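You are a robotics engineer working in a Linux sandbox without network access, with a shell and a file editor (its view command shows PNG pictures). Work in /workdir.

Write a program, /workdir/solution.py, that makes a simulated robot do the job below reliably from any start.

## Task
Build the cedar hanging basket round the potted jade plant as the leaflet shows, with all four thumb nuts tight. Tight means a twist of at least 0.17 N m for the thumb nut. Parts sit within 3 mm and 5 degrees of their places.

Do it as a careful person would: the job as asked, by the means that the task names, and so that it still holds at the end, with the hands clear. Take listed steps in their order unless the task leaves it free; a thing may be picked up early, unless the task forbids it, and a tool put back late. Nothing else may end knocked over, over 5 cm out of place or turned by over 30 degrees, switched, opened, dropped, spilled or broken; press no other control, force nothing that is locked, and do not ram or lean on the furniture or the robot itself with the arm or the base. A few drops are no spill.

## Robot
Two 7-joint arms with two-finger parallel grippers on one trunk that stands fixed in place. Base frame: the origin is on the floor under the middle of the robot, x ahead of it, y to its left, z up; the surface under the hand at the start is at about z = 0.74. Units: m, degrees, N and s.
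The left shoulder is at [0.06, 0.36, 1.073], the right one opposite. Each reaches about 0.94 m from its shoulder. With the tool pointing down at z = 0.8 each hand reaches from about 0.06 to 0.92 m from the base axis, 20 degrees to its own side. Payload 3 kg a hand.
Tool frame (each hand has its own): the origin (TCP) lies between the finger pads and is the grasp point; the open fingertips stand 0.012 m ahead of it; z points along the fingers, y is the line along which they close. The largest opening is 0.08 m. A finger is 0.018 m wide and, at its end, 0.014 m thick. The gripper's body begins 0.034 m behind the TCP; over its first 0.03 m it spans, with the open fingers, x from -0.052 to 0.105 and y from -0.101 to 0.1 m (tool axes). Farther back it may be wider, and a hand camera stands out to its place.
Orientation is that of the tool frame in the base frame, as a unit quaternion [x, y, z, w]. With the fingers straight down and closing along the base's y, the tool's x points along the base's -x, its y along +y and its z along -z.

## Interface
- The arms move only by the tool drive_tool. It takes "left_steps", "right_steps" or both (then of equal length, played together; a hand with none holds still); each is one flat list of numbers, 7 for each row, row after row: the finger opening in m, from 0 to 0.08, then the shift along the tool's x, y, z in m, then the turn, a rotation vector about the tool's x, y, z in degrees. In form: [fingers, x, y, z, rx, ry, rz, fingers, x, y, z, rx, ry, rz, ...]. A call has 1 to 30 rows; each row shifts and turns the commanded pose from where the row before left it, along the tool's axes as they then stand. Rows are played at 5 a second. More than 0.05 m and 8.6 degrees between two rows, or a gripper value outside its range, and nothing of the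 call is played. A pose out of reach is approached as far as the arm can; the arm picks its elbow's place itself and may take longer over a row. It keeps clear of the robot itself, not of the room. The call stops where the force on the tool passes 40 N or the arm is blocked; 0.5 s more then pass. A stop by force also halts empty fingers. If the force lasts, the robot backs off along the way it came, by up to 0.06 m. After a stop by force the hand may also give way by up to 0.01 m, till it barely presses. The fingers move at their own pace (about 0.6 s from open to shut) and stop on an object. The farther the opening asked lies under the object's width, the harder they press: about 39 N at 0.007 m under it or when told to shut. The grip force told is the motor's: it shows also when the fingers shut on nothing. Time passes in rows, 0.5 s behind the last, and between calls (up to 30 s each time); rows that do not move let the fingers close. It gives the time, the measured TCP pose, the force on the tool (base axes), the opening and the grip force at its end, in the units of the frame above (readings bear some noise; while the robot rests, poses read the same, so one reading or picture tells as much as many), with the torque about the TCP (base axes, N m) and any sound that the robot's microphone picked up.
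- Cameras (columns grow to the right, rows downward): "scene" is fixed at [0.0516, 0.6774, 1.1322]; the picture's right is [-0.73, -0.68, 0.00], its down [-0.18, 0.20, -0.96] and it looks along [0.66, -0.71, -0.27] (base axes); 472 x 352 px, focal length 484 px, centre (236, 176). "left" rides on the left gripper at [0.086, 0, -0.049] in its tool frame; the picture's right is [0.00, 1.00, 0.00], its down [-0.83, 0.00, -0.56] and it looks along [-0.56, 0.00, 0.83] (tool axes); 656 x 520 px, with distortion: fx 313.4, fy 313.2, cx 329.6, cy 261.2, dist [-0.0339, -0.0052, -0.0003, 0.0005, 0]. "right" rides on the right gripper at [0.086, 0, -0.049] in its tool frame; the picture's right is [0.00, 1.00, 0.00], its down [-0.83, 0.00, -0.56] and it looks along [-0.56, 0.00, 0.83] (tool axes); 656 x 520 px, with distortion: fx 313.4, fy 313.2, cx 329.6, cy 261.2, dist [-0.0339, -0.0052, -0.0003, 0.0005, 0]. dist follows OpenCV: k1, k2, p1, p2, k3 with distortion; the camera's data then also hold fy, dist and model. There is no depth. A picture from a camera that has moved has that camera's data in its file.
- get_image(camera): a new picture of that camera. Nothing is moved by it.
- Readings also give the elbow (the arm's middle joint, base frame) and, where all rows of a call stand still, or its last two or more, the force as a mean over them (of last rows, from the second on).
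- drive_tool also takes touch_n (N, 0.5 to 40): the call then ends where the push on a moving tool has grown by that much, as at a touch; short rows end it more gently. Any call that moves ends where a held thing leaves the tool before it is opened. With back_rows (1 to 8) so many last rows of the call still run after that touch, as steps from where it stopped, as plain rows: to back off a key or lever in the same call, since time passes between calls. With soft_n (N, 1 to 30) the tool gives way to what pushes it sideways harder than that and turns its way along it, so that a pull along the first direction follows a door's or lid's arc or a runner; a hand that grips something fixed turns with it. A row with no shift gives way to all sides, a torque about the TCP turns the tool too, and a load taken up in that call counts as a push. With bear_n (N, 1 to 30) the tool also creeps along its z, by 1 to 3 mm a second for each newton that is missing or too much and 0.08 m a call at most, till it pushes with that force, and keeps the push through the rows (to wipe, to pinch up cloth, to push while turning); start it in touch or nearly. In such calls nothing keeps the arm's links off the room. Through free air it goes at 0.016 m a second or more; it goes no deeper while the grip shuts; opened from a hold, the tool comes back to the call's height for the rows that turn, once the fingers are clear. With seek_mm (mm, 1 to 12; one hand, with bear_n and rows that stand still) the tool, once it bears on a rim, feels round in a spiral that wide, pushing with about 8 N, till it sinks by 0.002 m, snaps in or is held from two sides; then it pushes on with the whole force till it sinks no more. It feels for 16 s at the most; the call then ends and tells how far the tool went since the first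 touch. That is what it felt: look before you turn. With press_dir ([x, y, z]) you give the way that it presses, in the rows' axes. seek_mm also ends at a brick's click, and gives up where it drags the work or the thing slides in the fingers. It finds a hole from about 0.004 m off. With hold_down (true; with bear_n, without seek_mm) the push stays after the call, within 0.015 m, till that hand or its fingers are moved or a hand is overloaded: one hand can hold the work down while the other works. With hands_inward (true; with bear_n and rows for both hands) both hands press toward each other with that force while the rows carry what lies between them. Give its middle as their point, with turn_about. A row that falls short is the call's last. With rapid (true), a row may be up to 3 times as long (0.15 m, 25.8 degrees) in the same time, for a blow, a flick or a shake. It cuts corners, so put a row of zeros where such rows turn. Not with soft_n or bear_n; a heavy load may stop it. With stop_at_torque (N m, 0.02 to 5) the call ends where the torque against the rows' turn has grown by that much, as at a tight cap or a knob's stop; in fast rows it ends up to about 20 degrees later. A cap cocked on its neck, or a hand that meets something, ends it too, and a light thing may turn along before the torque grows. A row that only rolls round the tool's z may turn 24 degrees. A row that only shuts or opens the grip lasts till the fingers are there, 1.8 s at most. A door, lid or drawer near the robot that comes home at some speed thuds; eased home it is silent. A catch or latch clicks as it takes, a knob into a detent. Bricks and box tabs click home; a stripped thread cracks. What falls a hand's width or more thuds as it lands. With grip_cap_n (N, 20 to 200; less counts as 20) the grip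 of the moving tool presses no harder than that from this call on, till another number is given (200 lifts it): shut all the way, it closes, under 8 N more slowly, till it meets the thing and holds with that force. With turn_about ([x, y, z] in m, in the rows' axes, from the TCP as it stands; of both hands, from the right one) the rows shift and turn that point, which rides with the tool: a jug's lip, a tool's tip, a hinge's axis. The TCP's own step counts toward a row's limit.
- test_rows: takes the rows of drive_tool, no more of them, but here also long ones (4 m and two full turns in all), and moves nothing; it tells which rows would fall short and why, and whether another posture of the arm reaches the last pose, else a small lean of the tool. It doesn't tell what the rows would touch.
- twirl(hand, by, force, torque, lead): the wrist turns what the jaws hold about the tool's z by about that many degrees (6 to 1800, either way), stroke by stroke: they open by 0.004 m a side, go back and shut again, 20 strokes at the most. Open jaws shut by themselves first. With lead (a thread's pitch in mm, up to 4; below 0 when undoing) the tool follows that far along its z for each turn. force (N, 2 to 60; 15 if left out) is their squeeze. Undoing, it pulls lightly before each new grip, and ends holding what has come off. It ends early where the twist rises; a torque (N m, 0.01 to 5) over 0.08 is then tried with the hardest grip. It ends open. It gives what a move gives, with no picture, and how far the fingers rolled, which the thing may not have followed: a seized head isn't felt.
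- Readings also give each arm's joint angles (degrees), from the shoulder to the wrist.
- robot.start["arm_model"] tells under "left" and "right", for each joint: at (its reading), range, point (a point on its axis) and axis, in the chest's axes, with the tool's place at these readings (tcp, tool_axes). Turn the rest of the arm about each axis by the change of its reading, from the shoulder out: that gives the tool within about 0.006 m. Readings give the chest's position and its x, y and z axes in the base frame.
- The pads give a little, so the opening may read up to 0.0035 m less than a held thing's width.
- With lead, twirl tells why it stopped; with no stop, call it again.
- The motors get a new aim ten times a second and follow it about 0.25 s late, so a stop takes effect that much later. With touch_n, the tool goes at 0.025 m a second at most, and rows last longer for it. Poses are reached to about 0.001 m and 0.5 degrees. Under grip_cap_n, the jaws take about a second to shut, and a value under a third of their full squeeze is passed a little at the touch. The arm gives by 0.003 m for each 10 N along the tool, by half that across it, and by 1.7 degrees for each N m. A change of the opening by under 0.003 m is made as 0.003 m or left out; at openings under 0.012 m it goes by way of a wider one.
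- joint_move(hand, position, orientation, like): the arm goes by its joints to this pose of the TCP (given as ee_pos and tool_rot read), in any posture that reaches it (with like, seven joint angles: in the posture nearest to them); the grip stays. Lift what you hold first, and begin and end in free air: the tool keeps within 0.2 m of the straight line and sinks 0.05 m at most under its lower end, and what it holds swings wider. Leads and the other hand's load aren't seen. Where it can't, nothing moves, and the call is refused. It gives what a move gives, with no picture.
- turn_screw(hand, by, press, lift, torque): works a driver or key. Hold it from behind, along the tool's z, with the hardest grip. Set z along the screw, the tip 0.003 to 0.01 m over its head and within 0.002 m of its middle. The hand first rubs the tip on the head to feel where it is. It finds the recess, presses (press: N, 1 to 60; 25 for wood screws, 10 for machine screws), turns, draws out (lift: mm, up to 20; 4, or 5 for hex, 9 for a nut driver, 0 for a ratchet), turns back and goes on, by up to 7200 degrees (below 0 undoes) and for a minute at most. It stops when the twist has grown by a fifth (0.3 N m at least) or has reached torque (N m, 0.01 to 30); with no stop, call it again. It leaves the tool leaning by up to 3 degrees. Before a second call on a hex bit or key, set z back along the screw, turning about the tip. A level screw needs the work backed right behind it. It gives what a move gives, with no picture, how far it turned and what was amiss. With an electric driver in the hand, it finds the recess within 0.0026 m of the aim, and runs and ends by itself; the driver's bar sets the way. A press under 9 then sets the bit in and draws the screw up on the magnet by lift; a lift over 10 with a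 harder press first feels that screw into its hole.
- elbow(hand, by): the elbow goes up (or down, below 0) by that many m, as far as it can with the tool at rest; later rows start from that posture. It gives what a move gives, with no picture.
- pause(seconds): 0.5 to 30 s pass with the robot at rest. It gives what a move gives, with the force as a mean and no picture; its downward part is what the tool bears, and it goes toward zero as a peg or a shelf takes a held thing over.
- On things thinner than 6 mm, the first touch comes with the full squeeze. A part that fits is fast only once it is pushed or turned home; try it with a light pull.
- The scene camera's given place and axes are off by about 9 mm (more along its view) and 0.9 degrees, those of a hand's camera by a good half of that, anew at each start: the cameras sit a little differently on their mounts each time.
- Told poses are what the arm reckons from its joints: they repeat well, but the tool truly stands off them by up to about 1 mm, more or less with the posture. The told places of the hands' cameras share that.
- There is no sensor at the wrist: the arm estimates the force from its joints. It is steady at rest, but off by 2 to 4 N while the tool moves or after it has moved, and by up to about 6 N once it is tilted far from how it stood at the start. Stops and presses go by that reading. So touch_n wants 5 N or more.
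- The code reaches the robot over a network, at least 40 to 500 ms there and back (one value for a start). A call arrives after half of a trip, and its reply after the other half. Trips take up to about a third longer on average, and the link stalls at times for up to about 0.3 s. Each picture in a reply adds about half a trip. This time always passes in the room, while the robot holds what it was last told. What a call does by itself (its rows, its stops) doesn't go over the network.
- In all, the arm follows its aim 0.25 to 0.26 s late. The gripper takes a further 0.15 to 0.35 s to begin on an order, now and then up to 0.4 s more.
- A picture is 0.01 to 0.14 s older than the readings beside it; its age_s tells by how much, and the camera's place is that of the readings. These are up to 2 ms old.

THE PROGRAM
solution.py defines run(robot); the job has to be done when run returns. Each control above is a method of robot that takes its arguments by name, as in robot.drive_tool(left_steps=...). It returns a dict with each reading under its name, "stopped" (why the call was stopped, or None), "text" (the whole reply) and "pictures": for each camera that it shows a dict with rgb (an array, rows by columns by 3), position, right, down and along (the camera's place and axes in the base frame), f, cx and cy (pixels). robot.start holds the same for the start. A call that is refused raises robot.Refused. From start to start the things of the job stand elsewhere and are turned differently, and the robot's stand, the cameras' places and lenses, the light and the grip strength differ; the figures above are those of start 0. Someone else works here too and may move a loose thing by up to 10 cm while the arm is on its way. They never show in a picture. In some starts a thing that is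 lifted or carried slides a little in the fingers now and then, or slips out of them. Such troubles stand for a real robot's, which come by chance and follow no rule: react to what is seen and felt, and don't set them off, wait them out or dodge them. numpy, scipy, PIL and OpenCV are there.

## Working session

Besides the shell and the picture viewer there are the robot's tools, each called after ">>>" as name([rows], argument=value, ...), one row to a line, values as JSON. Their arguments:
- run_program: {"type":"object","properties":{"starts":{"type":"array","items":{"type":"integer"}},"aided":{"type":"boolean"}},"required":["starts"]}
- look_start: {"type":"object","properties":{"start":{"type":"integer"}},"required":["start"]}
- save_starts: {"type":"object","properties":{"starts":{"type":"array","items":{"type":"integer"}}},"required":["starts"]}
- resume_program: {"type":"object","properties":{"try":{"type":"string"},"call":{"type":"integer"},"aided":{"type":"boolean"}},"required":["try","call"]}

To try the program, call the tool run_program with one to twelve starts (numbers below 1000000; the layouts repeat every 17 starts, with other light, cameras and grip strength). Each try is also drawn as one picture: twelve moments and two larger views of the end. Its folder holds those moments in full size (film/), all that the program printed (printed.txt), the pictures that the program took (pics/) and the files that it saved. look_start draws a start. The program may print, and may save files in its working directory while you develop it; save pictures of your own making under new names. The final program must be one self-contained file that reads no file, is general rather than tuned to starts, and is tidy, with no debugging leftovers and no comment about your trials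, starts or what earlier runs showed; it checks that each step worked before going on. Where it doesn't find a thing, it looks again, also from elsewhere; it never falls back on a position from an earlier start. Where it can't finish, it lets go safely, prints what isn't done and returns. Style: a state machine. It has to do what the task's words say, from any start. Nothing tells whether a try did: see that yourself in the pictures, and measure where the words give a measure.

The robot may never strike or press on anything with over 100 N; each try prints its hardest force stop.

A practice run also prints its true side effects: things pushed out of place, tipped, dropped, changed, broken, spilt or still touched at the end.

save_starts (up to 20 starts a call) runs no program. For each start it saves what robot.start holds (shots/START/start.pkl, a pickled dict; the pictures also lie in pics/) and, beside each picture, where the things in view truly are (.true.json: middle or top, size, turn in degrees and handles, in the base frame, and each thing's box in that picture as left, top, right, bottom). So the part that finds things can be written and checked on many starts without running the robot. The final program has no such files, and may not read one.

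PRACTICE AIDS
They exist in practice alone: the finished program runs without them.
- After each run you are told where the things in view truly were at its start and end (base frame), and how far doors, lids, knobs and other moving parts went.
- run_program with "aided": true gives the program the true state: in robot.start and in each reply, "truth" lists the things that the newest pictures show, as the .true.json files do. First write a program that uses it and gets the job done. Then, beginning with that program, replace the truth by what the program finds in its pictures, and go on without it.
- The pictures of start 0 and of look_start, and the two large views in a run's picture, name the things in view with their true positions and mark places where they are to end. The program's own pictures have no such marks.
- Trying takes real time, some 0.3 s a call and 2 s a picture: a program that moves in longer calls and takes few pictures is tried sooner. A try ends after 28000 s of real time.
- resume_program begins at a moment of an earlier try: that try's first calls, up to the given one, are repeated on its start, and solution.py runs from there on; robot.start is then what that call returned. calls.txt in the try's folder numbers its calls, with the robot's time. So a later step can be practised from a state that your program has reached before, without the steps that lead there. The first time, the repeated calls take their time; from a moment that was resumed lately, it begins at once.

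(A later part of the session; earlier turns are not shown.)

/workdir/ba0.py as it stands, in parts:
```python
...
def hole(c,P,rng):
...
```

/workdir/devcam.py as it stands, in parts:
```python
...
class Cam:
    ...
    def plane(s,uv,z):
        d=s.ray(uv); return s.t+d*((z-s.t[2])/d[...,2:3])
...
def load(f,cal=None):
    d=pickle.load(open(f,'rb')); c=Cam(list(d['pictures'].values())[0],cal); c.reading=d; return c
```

```bash
cd /workdir; cut -c1-330 runs/005_start0/printed.txt | head -58
```

```text
go right [ 0.58 -0.1   1.  ] err [-0.6 -0.1  0.2] [-0.11  0.11  0.11] None F [-1.6, -1.5, 0.8] w 0.08 t 1.4 [] [15.0, 10.2, 12.1, 116.6, -2.7, 53.6, 28.4]
arrive 1.4 [-0.6 -0.1  0.2] [-0.11  0.11  0.11] [-1.6, -1.5, 0.8] [15.0, 10.2, 12.1, 116.6, -2.7, 53.6, 28.4]
pause 2.6 [-0.5 -0.3 -0.2] [0. 0. 0.] [-2.4, -0.6, 0.4] [14.9, 10.1, 12.1, 116.8, -2.6, 53.3, 28.3]
pause 3.7 [-0.5 -0.3 -0.2] [0. 0. 0.] [-2.3, -0.6, 0.4] [14.9, 10.1, 12.1, 116.8, -2.6, 53.4, 28.3]
(0.0003, 0, 0) 4.7 [-0.5 -0.3 -0.2] [0. 0. 0.] [-2.4, -0.5, 0.4] [14.9, 10.1, 12.1, 116.8, -2.6, 53.4, 28.3]
(0.0003, 0, 0) 5.5 [-0.5 -0.3 -0.2] [0. 0. 0.] [-2.3, -0.5, 0.4] [14.9, 10.1, 12.1, 116.8, -2.6, 53.4, 28.3]
(0.0003, 0, 0) 6.3 [-0.5 -0.3 -0.2] [0. 0. 0.] [-2.4, -0.6, 0.5] [14.9, 10.1, 12.1, 116.8, -2.6, 53.4, 28.3]
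(0.0003, 0, 0) 7.1 [-1.5 -1.  -0.2] [0. 0. 0.] [-1.8, 0.5, 1.6] [14.9, 10.0, 12.1, 117.0, -2.6, 53.3, 28.3]
(-0.0003, 0, 0) 7.9 [-1.3 -1.  -0.1] [0. 0. 0.] [0.1, 1.1, 1.2] [14.9, 10.0, 12.1, 117.0, -2.6, 53.3, 28.3]
(-0.0003, 0, 0) 8.7 [-0.3 -0.4 -0.4] [0. 0. 0.] [-0.9, 0.8, 0.1] [14.9, 10.1, 12.1, 116.7, -2.6, 53.4, 28.3]
(-0.0003, 0, 0) 9.5 [-0.3 -0.3 -0.2] [0. 0. 0.] [-0.8, 0.8, 0.1] [14.9, 10.1, 12.1, 116.8, -2.6, 53.4, 28.3]
(-0.0003, 0, 0) 10.3 [-0.3 -0.3 -0.2] [0. 0. 0.] [-0.8, 0.8, 0.1] [14.9, 10.1, 12.1, 116.8, -2.6, 53.4, 28.3]
(0, 0.0003, 0) 11.1 [-0.3 -0.3 -0.2] [0. 0. 0.] [-0.8, 0.8, 0.1] [14.9, 10.1, 12.1, 116.8, -2.6, 53.4, 28.3]
(0, 0.0003, 0) 11.9 [-0.3 -0.3 -0.2] [0. 0. 0.] [-0.7, 0.8, 0.1] [14.9, 10.1, 12.1, 116.8, -2.6, 53.4, 28.3]
(0, 0.0003, 0) 12.7 [ 0.3  0.4 -0.5] [0. 0. 0.] [0.1, 1.0, 0.0] [15.0, 10.3, 12.1, 116.5, -2.7, 53.4, 28.4]
(0, 0.0003, 0) 13.5 [ 0.4  0.4 -0.3] [0. 0. 0.] [0.1, 1.0, 0.0] [15.0, 10.3, 12.1, 116.5, -2.6, 53.4, 28.4]
(0, -0.0003, 0) 14.3 [ 0.4  0.4 -0.3] [0. 0. 0.] [0.1, 1.0, 0.0] [15.0, 10.3, 12.1, 116.5, -2.6, 53.4, 28.4]
(0, -0.0003, 0) 15.1 [ 0.3  0.4 -0.3] [0. 0. 0.] [0.1, 1.0, 0.0] [15.0, 10.3, 12.1, 116.5, -2.6, 53.4, 28.4]
(0, -0.0003, 0) 15.9 [-0.4 -0.1  0.1] [0. 0. 0.] [-0.1, 0.3, -0.2] [14.9, 10.1, 12.1, 116.8, -2.6, 53.4, 28.3]
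(0, -0.0003, 0) 16.7 [-0.4 -0.1 -0.1] [0. 0. 0.] [-0.1, 0.3, -0.3] [14.9, 10.1, 12.1, 116.8, -2.6, 53.4, 28.3]
(0.2, 0, 0) 17.5 [-0.4 -0.1  0. ] [0. 0. 0.] [-0.1, 0.3, -0.2] [14.9, 10.1, 12.1, 116.8, -2.6, 53.4, 28.3]
(0.2, 0, 0) 18.3 [-0.4 -0.1  0. ] [0. 0. 0.] [-0.1, 0.3, -0.2] [14.9, 10.1, 12.1, 116.8, -2.6, 53.4, 28.3]
(0.2, 0, 0) 19.1 [-0.3 -0.4 -0.1] [-0.69  0.11  0.  ] [-1.6, 2.4, 0.7] [15.1, 10.3, 12.0, 116.4, -3.4, 53.9, 28.9]
(0, 0.2, 0) 19.9 [-0.3 -0.3  0.1] [-0.69  0.    0.  ] [-1.5, 2.3, 0.7] [15.1, 10.3, 12.0, 116.4, -3.4, 53.9, 28.9]
(0, 0.2, 0) 20.8 [-0.3 -0.3  0. ] [-0.23  0.46  0.11] [-2.0, 1.6, 1.1] [15.0, 10.3, 12.0, 116.3, -2.8, 54.1, 28.4]
(0, 0.2, 0) 21.6 [-0.2 -0.3  0.1] [-0.69  0.8   0.  ] [-2.5, 1.5, -0.1] [15.1, 10.6, 12.0, 115.8, -3.0, 54.8, 28.6]
(0, 0, 0.2) 22.4 [-0.2 -0.2  0.1] [-0.69  0.8   0.  ] [-2.5, 1.6, -0.1] [15.1, 10.6, 12.0, 115.9, -3.0, 54.8, 28.6]
(0, 0, 0.2) 23.2 [-0.2 -0.2  0.1] [-0.69  0.8  -0.46] [-2.7, 1.3, -0.5] [15.1, 10.6, 12.0, 115.9, -3.0, 54.8, 29.1]
(0, 0, 0.2) 24.0 [-0.2 -0.2  0.1] [-0.69  0.8  -0.46] [-2.7, 1.3, -0.5] [15.1, 10.6, 12.0, 115.9, -3.0, 54.8, 29.1]
(-0.6, -0.6, -0.6) 24.8 [-0.3 -0.3  0.3] [0.   0.   0.11] [-0.3, 1.3, 0.7] [14.9, 10.1, 12.1, 116.8, -2.6, 53.4, 28.3]
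there and back 0 1 26.3 [ 0.4 -0.5 -0.1] [0.   0.11 0.11] [-1.9, -0.2, -1.7] [14.9, 10.2, 12.1, 116.6, -2.6, 53.5, 28.2]
   pause 27.4 [ 0.  -0.6  0. ] [0.   0.   0.11] [-2.1, -0.2, -1.2] [14.9, 10.2, 12.1, 116.7, -2.6, 53.4, 28.2]
there and back 0 -1 29.0 [-0.2 -0.8 -0.3] [ 0.11 -0.11  0.  ] [0.2, 0.6, 0.1] [14.9, 10.0, 12.0, 116.9, -2.6, 53.1, 28.3]
   pause 30.1 [-0.1 -0.8 -0.4] [0. 0. 0.] [-0.8, 1.1, 0.2] [14.9, 10.2, 12.0, 116.7, -2.6, 53.4, 28.3]
there and back 1 1 31.6 [-0.6  0.3  0. ] [0.23 0.   0.11] [0.6, 2.2, -1.0] [14.9, 10.1, 12.1, 116.8, -2.5, 53.2, 28.2]
   pause 32.7 [-0.6  0.   0. ] [0. 0. 0.] [1.4, 2.4, -0.8] [14.9, 10.1, 12.1, 116.7, -2.6, 53.4, 28.3]
there and back 1 -1 34.3 [ 0. -1.  0.] [-0.11  0.11  0.  ] [-0.6, 0.3, 0.1] [14.9, 10.2, 12.1, 116.6, -2.7, 53.5, 28.4]
   pause 35.5 [-0.1 -0.5  0. ] [0. 0. 0.] [-0.1, 0.3, 0.5] [14.8, 10.2, 12.1, 116.7, -2.6, 53.4, 28.3]
there and back 2 1 37.1 [ 0.  -0.2  0.3] [0.11 0.   0.  ] [-0.6, 0.1, -2.4] [14.9, 10.1, 12.1, 116.7, -2.6, 53.4, 28.3]
   pause 38.2 [-0.1 -0.3  0.1] [0. 0. 0.] [-0.7, 0.0, -3.0] [14.9, 10.2, 12.1, 116.7, -2.6, 53.4, 28.3]
there and back 2 -1 39.6 [ 0.  -0.6  0.1] [0. 0. 0.] [-2.5, 1.4, 0.8] [14.9, 10.2, 12.1, 116.6, -2.6, 53.4, 28.2]
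   pause 40.7 [ 0.  -0.6  0. ] [0. 0. 0.] [-2.7, 0.5, 0.3] [14.9, 10.2, 12.1, 116.7, -2.6, 53.4, 28.3]
there and back 3 1 42.1 [-0.2  0.2  0.1] [0.11 0.   0.  ] [-2.1, 0.1, 0.0] [14.8, 10.1, 12.3, 116.7, -2.6, 53.3, 28.4]
   pause 43.2 [ 0.  -0.2  0.5] [ 0.    0.   -0.11] [-1.9, -0.2, 0.1] [14.8, 10.1, 12.2, 116.7, -2.6, 53.3, 28.5]
there and back 3 -1 44.7 [ 0.3 -0.2  0.3] [ 0.11  0.11 -0.11] [-1.2, 0.6, -0.1] [14.6, 10.2, 12.4, 116.6, -2.5, 53.5, 28.3]
   pause 45.8 [-0.2 -0.2 -0.5] [0.23 0.11 0.  ] [-1.1, 0.1, 0.5] [14.5, 10.2, 12.4, 116.7, -2.4, 53.4, 28.2]
there and back 4 1 47.5 [-0.6  0.3 -0.4] [ 0.    0.   -0.11] [-0.4, 0.3, 0.5] [14.8, 10.2, 12.2, 116.7, -2.7, 53.4, 28.5]
   pause 48.6 [ 0.   0.1 -0.4] [0. 0. 0.] [-0.1, 0.3, 0.1] [14.8, 10.2, 12.2, 116.7, -2.7, 53.4, 28.5]
there and back 4 -1 50.1 [-0.1  0.1  0. ] [ 0.    0.11 -0.23] [-1.0, 1.2, 0.5] [14.9, 10.2, 12.0, 116.6, -2.5, 53.6, 28.5]
   pause 51.2 [ 0.  -0.5  0.1] [ 0.    0.11 -0.23] [-1.4, 0.7, 0.3] [14.9, 10.2, 12.0, 116.6, -2.5, 53.6, 28.5]
there and back 5 1 52.6 [-0.5 -0.1  0.2] [0.   0.11 0.11] [-0.5, 1.7, 0.1] [14.9, 10.1, 12.1, 116.7, -2.5, 53.5, 28.2]
   pause 53.7 [-0.4 -0.3  0.2] [ 0.    0.11 -0.11] [-0.4, 1.7, 0.1] [14.9, 10.1, 12.0, 116.7, -2.5, 53.5, 28.4]
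there and back 5 -1 55.3 [-0.5 -0.3  0.1] [ 0.    0.11 -0.11] [-2.0, 0.9, -0.9] [15.0, 10.1, 12.0, 116.7, -2.5, 53.5, 28.4]
   pause 56.4 [-0.4 -0.3  0.1] [0.11 0.11 0.  ] [-2.0, 0.9, -1.0] [14.9, 10.1, 12.0, 116.7, -2.5, 53.5, 28.2]
{'stopped': None, 'text': 'right hand would fall short: row 1 (row 1: the arm is stretched; short by 0.113 m and 0.0 degrees; no clear posture reaches the last pose from here)', 'right hand would fall short': 'row 1 (row 1: the arm is stretched; short by 0.113 m and 0.0 degrees; no clear posture reaches the last pose from here)'
jm 57.7 [-0.1  0.5  0.7] [0.11 0.11 0.  ] [-1.7, 1.2, -1.4] [23.2, 10.0, 3.5, 116.5, -0.6, 53.5, 27.0]
clock: 57.7
left_ee_pos: [0.5407, 0.2651, 1.027]
```

```bash
cd /workdir
cat > ba1.py <<'E'
exec(open('ba0.py').read().split('cal=np.zeros(6)')[0])
cal=np.load('cal0.npy')
cams=[load(f'runs/005_start0/p{i:03d}.pkl',cal) for i in range(1,12)]
ref=None
for c in cams:
    o=np.array([(c.plane(h[0],P[2]) if (h:=hole(c,P,0.003)) else [np.nan]*3) for P in pts])
    if ref is None: ref=pts
    Rt=Rot.from_quat(c.reading['right_tool_rot']).as_matrix()
    print(np.round(np.nanmean(o-ref,0)*1000,2),np.round(np.nanstd(o-ref,0)*1000,2),c.p['age_s'],np.round(Rt.T@(c.t0-c.reading['right_ee_pos'])*1000,1),np.round(Rot.from_matrix(Rt.T@c.R0).as_euler('xyz',degrees=True),2))
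for i in range(1,26):
    c=load(f'runs/004_start0/p{i:03d}.pkl'); h=list(c.reading['pictures'])[0]
    Rt=Rot.from_quat(c.reading[h+'_tool_rot']).as_matrix()
    if i%3==1: print(h,np.round(Rt.T@(c.t0-c.reading[h+'_ee_pos'])*1000,1),np.round(Rot.from_matrix(Rt.T@c.R0).as_euler('xyz',degrees=True),2))
for s in range(17):
    d=pickle.load(open(f'shots/{s}/start.pkl','rb'))
    for h in('left','right'):
        c=Cam(d['pictures'][h]);Rt=Rot.from_quat(d[h+'_tool_rot']).as_matrix()
        print(s,h,np.round(Rt.T@(c.t0-d[h+'_ee_pos'])*1000,1),np.round(Rot.from_matrix(Rt.T@c.R0).as_euler('xyz',degrees=True),1),c.f,c.c,c.d[:2],c.rgb.shape[:2],d['arm_model'][h]['point'][0]) if s<9 else 0
E
python3 ba1.py
```

```text
Traceback (most recent call last):
  File "/workdir/ba1.py", line 8, in <module>
    Rt=Rot.from_quat(c.reading['right_tool_rot']).as_matrix()
                     ~~~~~~~~~^^^^^^^^^^^^^^^^^^
KeyError: 'right_tool_rot'
```

```bash
cd /workdir; cat > ba1.py <<'E'
exec(open('ba0.py').read().split('cal=np.zeros(6)')[0])
cal=np.load('cal0.npy')
cams=[load(f'runs/005_start0/p{i:03d}.pkl',cal) for i in range(1,12)]
print(cams[0].reading.keys())
for c in cams:
    o=np.array([(c.plane(h[0],P[2]) if (h:=hole(c,P,0.003)) else [np.nan]*3) for P in pts])
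    print(np.round(np.nanmean(o-pts,0)*1000,2),np.round(np.nanstd(o-pts,0)*1000,2),c.p['age_s'],c.t0,np.round(Rot.from_matrix(c.R0@cams[1].R0.T).as_rotvec(degrees=True),2))
for s in range(17):
    d=pickle.load(open(f'shots/{s}/start.pkl','rb'))
    for h in('left','right'):
        c=Cam(d['pictures'][h]);Rt=Rot.from_quat(d[h+'_tool_rot']).as_matrix()
        print(s,h,np.round(Rt.T@(c.t0-d[h+'_ee_pos'])*1000,1),np.round(Rot.from_matrix(Rt.T@c.R0).as_euler('xyz',degrees=True),1),c.f,c.c,c.d[:2],c.rgb.shape[:2],d['arm_model'][h]['point'][0]) if s<9 else 0
E
python3 ba1.py
```

```text
dict_keys(['stopped', 'text', 'taken', 'truth', 'pictures'])
[-0.38  0.11  0.  ] [0.66 0.4  0.  ] 0.074 [ 0.4937 -0.0994  1.049 ] [-0.07  0.09  0.06]
[-0.48 -0.01  0.  ] [0.64 0.27 0.  ] 0.086 [ 0.4934 -0.0999  1.0488] [0. 0. 0.]
[-0.28 -0.07  0.  ] [0.6  0.42 0.  ] 0.083 [ 0.4942 -0.1001  1.0489] [0.01 0.02 0.01]
[-0.34 -0.14  0.  ] [0.62 0.39 0.  ] 0.073 [ 0.494  -0.1003  1.0487] [ 0.01  0.02 -0.02]
[-0.74 -0.25  0.  ] [0.66 0.4  0.  ] 0.095 [ 0.4933 -0.0997  1.0488] [0.01 0.02 0.01]
[-0.64 -0.25  0.  ] [0.66 0.39 0.  ] 0.082 [ 0.4937 -0.1002  1.0487] [0.01 0.02 0.  ]
[-0.59 -0.32  0.  ] [0.64 0.39 0.  ] 0.092 [ 0.4937 -0.0997  1.049 ] [ 0.04 -0.06 -0.12]
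[-0.17  0.05  0.  ] [0.61 0.36 0.  ] 0.072 [ 0.494  -0.0999  1.0489] [ 0.16  0.12 -0.05]
[-0.31 -0.06  0.  ] [0.56 0.3  0.  ] 0.08 [ 0.4937 -0.0997  1.0496] [ 0.04  0.08 -0.15]
[-0.28 -0.01  0.  ] [0.62 0.31 0.  ] 0.102 [ 0.4938 -0.0999  1.0495] [ 0.05  0.1  -0.01]
[-0.31 -0.15  0.  ] [0.56 0.35 0.  ] 0.101 [ 0.4941 -0.0992  1.0496] [ 0.04  0.11 -0.02]
0 left [ 85.3   0.1 -49.5] [-34.2  -0.   90. ] [313.4 313.2] [329.6 261.2] [-0.0339 -0.0052] (520, 656) [0.06, 0.36, 0.0]
0 right [ 86.    0.4 -49.1] [-34.2   0.   90. ] [313.4 313.2] [329.6 261.2] [-0.0339 -0.0052] (520, 656) [0.06, -0.36, 0.0]
1 left [ 85.2  -0.5 -49.5] [-34.3  -0.   90.1] [313.4 313.2] [329.6 261.2] [-0.0339 -0.0052] (520, 656) [0.06, 0.36, 0.0]
1 right [ 85.5   0.6 -49.1] [-34.2  -0.   90. ] [313.4 313.2] [329.6 261.2] [-0.0339 -0.0052] (520, 656) [0.06, -0.36, 0.0]
2 left [ 86.6  -0.5 -49.3] [-34.2  -0.   90.1] [313.4 313.2] [329.6 261.2] [-0.0339 -0.0052] (520, 656) [0.06, 0.36, 0.0]
2 right [ 85.4  -0.6 -49.2] [-34.1  -0.   90.1] [313.4 313.2] [329.6 261.2] [-0.0339 -0.0052] (520, 656) [0.06, -0.36, 0.0]
3 left [ 85.3   0.7 -49.7] [-34.3   0.1  90.1] [313.4 313.2] [329.6 261.2] [-0.0339 -0.0052] (520, 656) [0.06, 0.36, 0.0]
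3 right [ 86.2   0.6 -48.9] [-34.2   0.   90.1] [313.4 313.2] [329.6 261.2] [-0.0339 -0.0052] (520, 656) [0.06, -0.36, 0.0]
4 left [ 85.5  -1.2 -49.9] [-34.2  -0.   90. ] [313.4 313.2] [329.6 261.2] [-0.0339 -0.0052] (520, 656) [0.06, 0.36, 0.0]
4 right [ 85.4   0.3 -49.3] [-34.2   0.   90. ] [313.4 313.2] [329.6 261.2] [-0.0339 -0.0052] (520, 656) [0.06, -0.36, 0.0]
5 left [ 85.2   1.  -49.8] [-34.3  -0.1  90.1] [313.4 313.2] [329.6 261.2] [-0.0339 -0.0052] (520, 656) [0.06, 0.36, 0.0]
5 right [ 86.5   0.7 -49. ] [-34.3  -0.   90.1] [313.4 313.2] [329.6 261.2] [-0.0339 -0.0052] (520, 656) [0.06, -0.36, 0.0]
6 left [ 87.1   0.1 -50.1] [-34.2   0.   90. ] [313.4 313.2] [329.6 261.2] [-0.0339 -0.0052] (520, 656) [0.06, 0.36, 0.0]
6 right [ 85.9  -0.8 -49.1] [-34.2  -0.1  89.9] [313.4 313.2] [329.6 261.2] [-0.0339 -0.0052] (520, 656) [0.06, -0.36, 0.0]
7 left [ 86.4   0.8 -49.6] [-34.2  -0.   90. ] [313.4 313.2] [329.6 261.2] [-0.0339 -0.0052] (520, 656) [0.06, 0.36, 0.0]
7 right [ 86.4  -0.8 -49.1] [-34.2   0.   89.9] [313.4 313.2] [329.6 261.2] [-0.0339 -0.0052] (520, 656) [0.06, -0.36, 0.0]
8 left [ 87.1   0.  -49.7] [-34.2   0.   90. ] [313.4 313.2] [329.6 261.2] [-0.0339 -0.0052] (520, 656) [0.06, 0.36, 0.0]
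8 right [ 86.5  -0.8 -49.2] [-34.1   0.   90. ] [313.4 313.2] [329.6 261.2] [-0.0339 -0.0052] (520, 656) [0.06, -0.36, 0.0]
```

```bash
cd /workdir; mkdir -p src; cat > src/10_core.py <<'E'
import numpy as np
import cv2
from scipy import ndimage
from scipy.optimize import least_squares
from scipy.spatial.transform import Rotation

HANDS = ("left", "right")
UP = np.array([0.0, 0.0, 1.0])
DOWN = np.diag([-1.0, 1.0, -1.0])     # tool axes: fingers down, camera on the robot's side
OPEN = 0.08


# ---------------------------------------------------------------- poses

def spin(axis, degrees):
    """Rotation matrix about the x, y or z axis."""
    c, s = np.cos(np.radians(degrees)), np.sin(np.radians(degrees))
    i, j = {"x": (1, 2), "y": (2, 0), "z": (0, 1)}[axis]
    R = np.eye(3)
    R[i, i], R[i, j], R[j, i], R[j, j] = c, -s, s, c
    return R


def rotation(vector):
    return cv2.Rodrigues(np.asarray(vector, float).reshape(3, 1))[0]


def rotvec(R):
    return Rotation.from_matrix(R).as_rotvec()


def wrap(degrees, period=360.0):
    return (degrees + period / 2) % period - period / 2


def bearing(v):
    return float(np.degrees(np.arctan2(v[1], v[0])))


def heading(degrees):
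    return spin("z", degrees)[:, 0]


def unit(v):
    return v / np.maximum(np.linalg.norm(v, axis=-1, keepdims=True), 1e-12)


def at_height(p, z):
    return np.array([p[0], p[1], z])


def tool_axes(yaw, pitch=0.0, roll=0.0):
    """Fingers down, the camera on the side opposite to `yaw`; a positive pitch raises the camera."""
    return spin("z", yaw) @ spin("x", roll) @ spin("y", pitch) @ DOWN


class Pose:
    """A rigid frame: origin p and axes R."""

    def __init__(self, p, R=None):
        self.p = np.array(p, float)
        self.R = np.eye(3) if R is None else np.array(R, float)

    def __matmul__(self, other):
        return Pose(self.p + self.R @ other.p, self.R @ other.R)

    def __call__(self, points):
        return np.asarray(points) @ self.R.T + self.p

    def inverse(self):
        return Pose(-self.R.T @ self.p, self.R.T)

    def shifted(self, shift):
        return Pose(self.p + shift, self.R)

    def raised(self, dz):
        return self.shifted(dz * UP)

    def nudged(self, twist):
        """Shifted and turned about its own origin, both along the outer axes."""
        return Pose(self.p + twist[:3], rotation(twist[3:]) @ self.R)

    def twist_to(self, other):
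        return np.r_[other.p - self.p, rotvec(other.R @ self.R.T)]

    def gap(self, other):
        twist = self.twist_to(other)
        return np.linalg.norm(twist[:3]), np.degrees(np.linalg.norm(twist[3:]))

    @property
    def yaw(self):
        return bearing(self.R[:, 0])

    @property
    def tilt(self):
        return float(np.degrees(np.arccos(np.clip(self.R[2, 2], -1, 1))))


def flat_pose(x, y, z, yaw):
    return Pose([x, y, z], spin("z", yaw))
E
cat > src/20_arm.py <<'E'


# ---------------------------------------------------------------- arms

class Chain:
    """Kinematics of one arm, from the model that the robot tells."""

    def __init__(self, model, chest):
        self.zero = np.array(model["at"], float)
        self.limits = np.array(model["range"], float)
        self.points = chest(np.array(model["point"], float))
        self.axes = unit(np.array(model["axis"], float)) @ chest.R.T
        self.tool = chest @ Pose(model["tcp"], Rotation.from_matrix(np.array(model["tool_axes"]).T).as_matrix())
        self.shoulder = self.points[1]
        self.span = max(np.linalg.norm(self.forward(np.r_[self.zero[:3], bend, self.zero[4:]])[1][5] - self.shoulder)
                        for bend in np.arange(10.0, 60.0, 2.0))

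    def forward(self, q):
        """The tool's pose, and a point and the direction of each joint's axis."""
        R, t = np.eye(3), np.zeros(3)
        points, axes = np.empty((7, 3)), np.empty((7, 3))
        for i, turn in enumerate(np.radians(q - self.zero)):
            points[i], axes[i] = R @ self.points[i] + t, R @ self.axes[i]
            R = R @ rotation(self.axes[i] * turn)
            t = points[i] - R @ self.points[i]
        return Pose(t, R) @ self.tool, points, axes

    def jacobian(self, q):
        tool, points, axes = self.forward(q)
        return tool, np.vstack([np.cross(axes, tool.p - points).T, axes.T])
E
cat > src/x_arm0.py <<'E'
import pickle, time
class Arm:
    def __init__(s, robot, name):
        s.robot, s.name = robot, name
        s.take(robot.start); s.aim = s.pose; s.opening = OPEN; s.n=0
    def take(s, r):
        s.reply = r
        s.pose = Pose(r[s.name+'_ee_pos'], Rotation.from_quat(r[s.name+'_tool_rot']).as_matrix())
        s.q = np.array(r[s.name+'_joint angles']); s.force=np.array(r[s.name+'_contact_force']); s.width=r[s.name+'_grip_width']
    def go(s, *poses, opening=None, step=0.04, turn=8, rest=0, **kw):
        if opening is not None: s.opening = opening
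        way=[]; a=s.aim
        for b in poses:
            d,ang=a.gap(b); n=int(max(1,np.ceil(d/step),np.ceil(ang/turn))); tw=a.twist_to(b)
            way+=[a.nudged(tw*(i+1)/n) for i in range(n)]; a=b
        way+=[a]*rest
        for i in range(0,len(way),30):
            rows=[];a=s.aim
            for b in way[i:i+30]:
                rel=a.inverse()@b; rows+=[s.opening,*rel.p,*np.degrees(rotvec(rel.R))]; a=b
            s.take(s.robot.drive_tool(**{s.name+'_steps':[float(x) for x in rows]},**kw)); s.aim=a
            if s.reply['stopped']: s.aim=s.pose; break
        tw=poses[-1].twist_to(s.pose)
        print('go',s.name,np.round(poses[-1].p,4),'err',np.round(tw[:3]*1000,1),np.round(np.degrees(tw[3:]),2),s.reply['stopped'],'F',s.force,'w',s.width,'t',s.reply['clock'],np.round(s.q))
    def pic(s,tag=''):
        r=dict(s.robot.get_image(camera=s.name)); r.update({k:v for k,v in s.reply.items() if k not in('pictures','text','truth')}); r['tag']=tag
        Arm.count=getattr(Arm,'count',0)+1
        pickle.dump(r,open('p%03d.pkl'%Arm.count,'wb')); return r['pictures'][s.name]
E
cat > src/x_exp.py <<'E'
def run(robot):
    L,R=Arm(robot,'left'),Arm(robot,'right')
    for A,O,sg in ((R,L,1),(L,R,-1)):
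        O.go(Pose([0.45,0.42*sg,1.12],DOWN))
        c=np.array([0.56,-0.06 if sg>0 else 0.10,0.97])
        for dp,yaw,pitch,roll in (((0,0,0),0,0,0),((0,0,0),-50,0,0),((0,0,0),60,0,0),((0,0,0),120,0,0),((0,0,0),180,0,0),((0.08,0,0),0,25,0),((0,0,0),0,-15,0),((0,0.08*sg,0),0,15,-20),((0,-0.08*sg,0),0,15,20),((0,0,0.1),0,20,0),((0,0,-0.05),0,10,0)):
            T=Pose(c+dp,tool_axes(yaw*sg,pitch,roll*sg))
            if yaw==0 and abs(wrap(A.aim.yaw))<30: A.go(Pose(c,tool_axes(90*sg)))
            A.go(T,rest=3); A.pic()
        for w in (0.05,0.025,0.0):
            A.go(A.aim,opening=w,rest=5); A.pic()
        A.go(A.aim,opening=OPEN)
E
cat src/10_core.py src/20_arm.py src/x_arm0.py src/x_exp.py > solution.py
```

```text
(no output)
```

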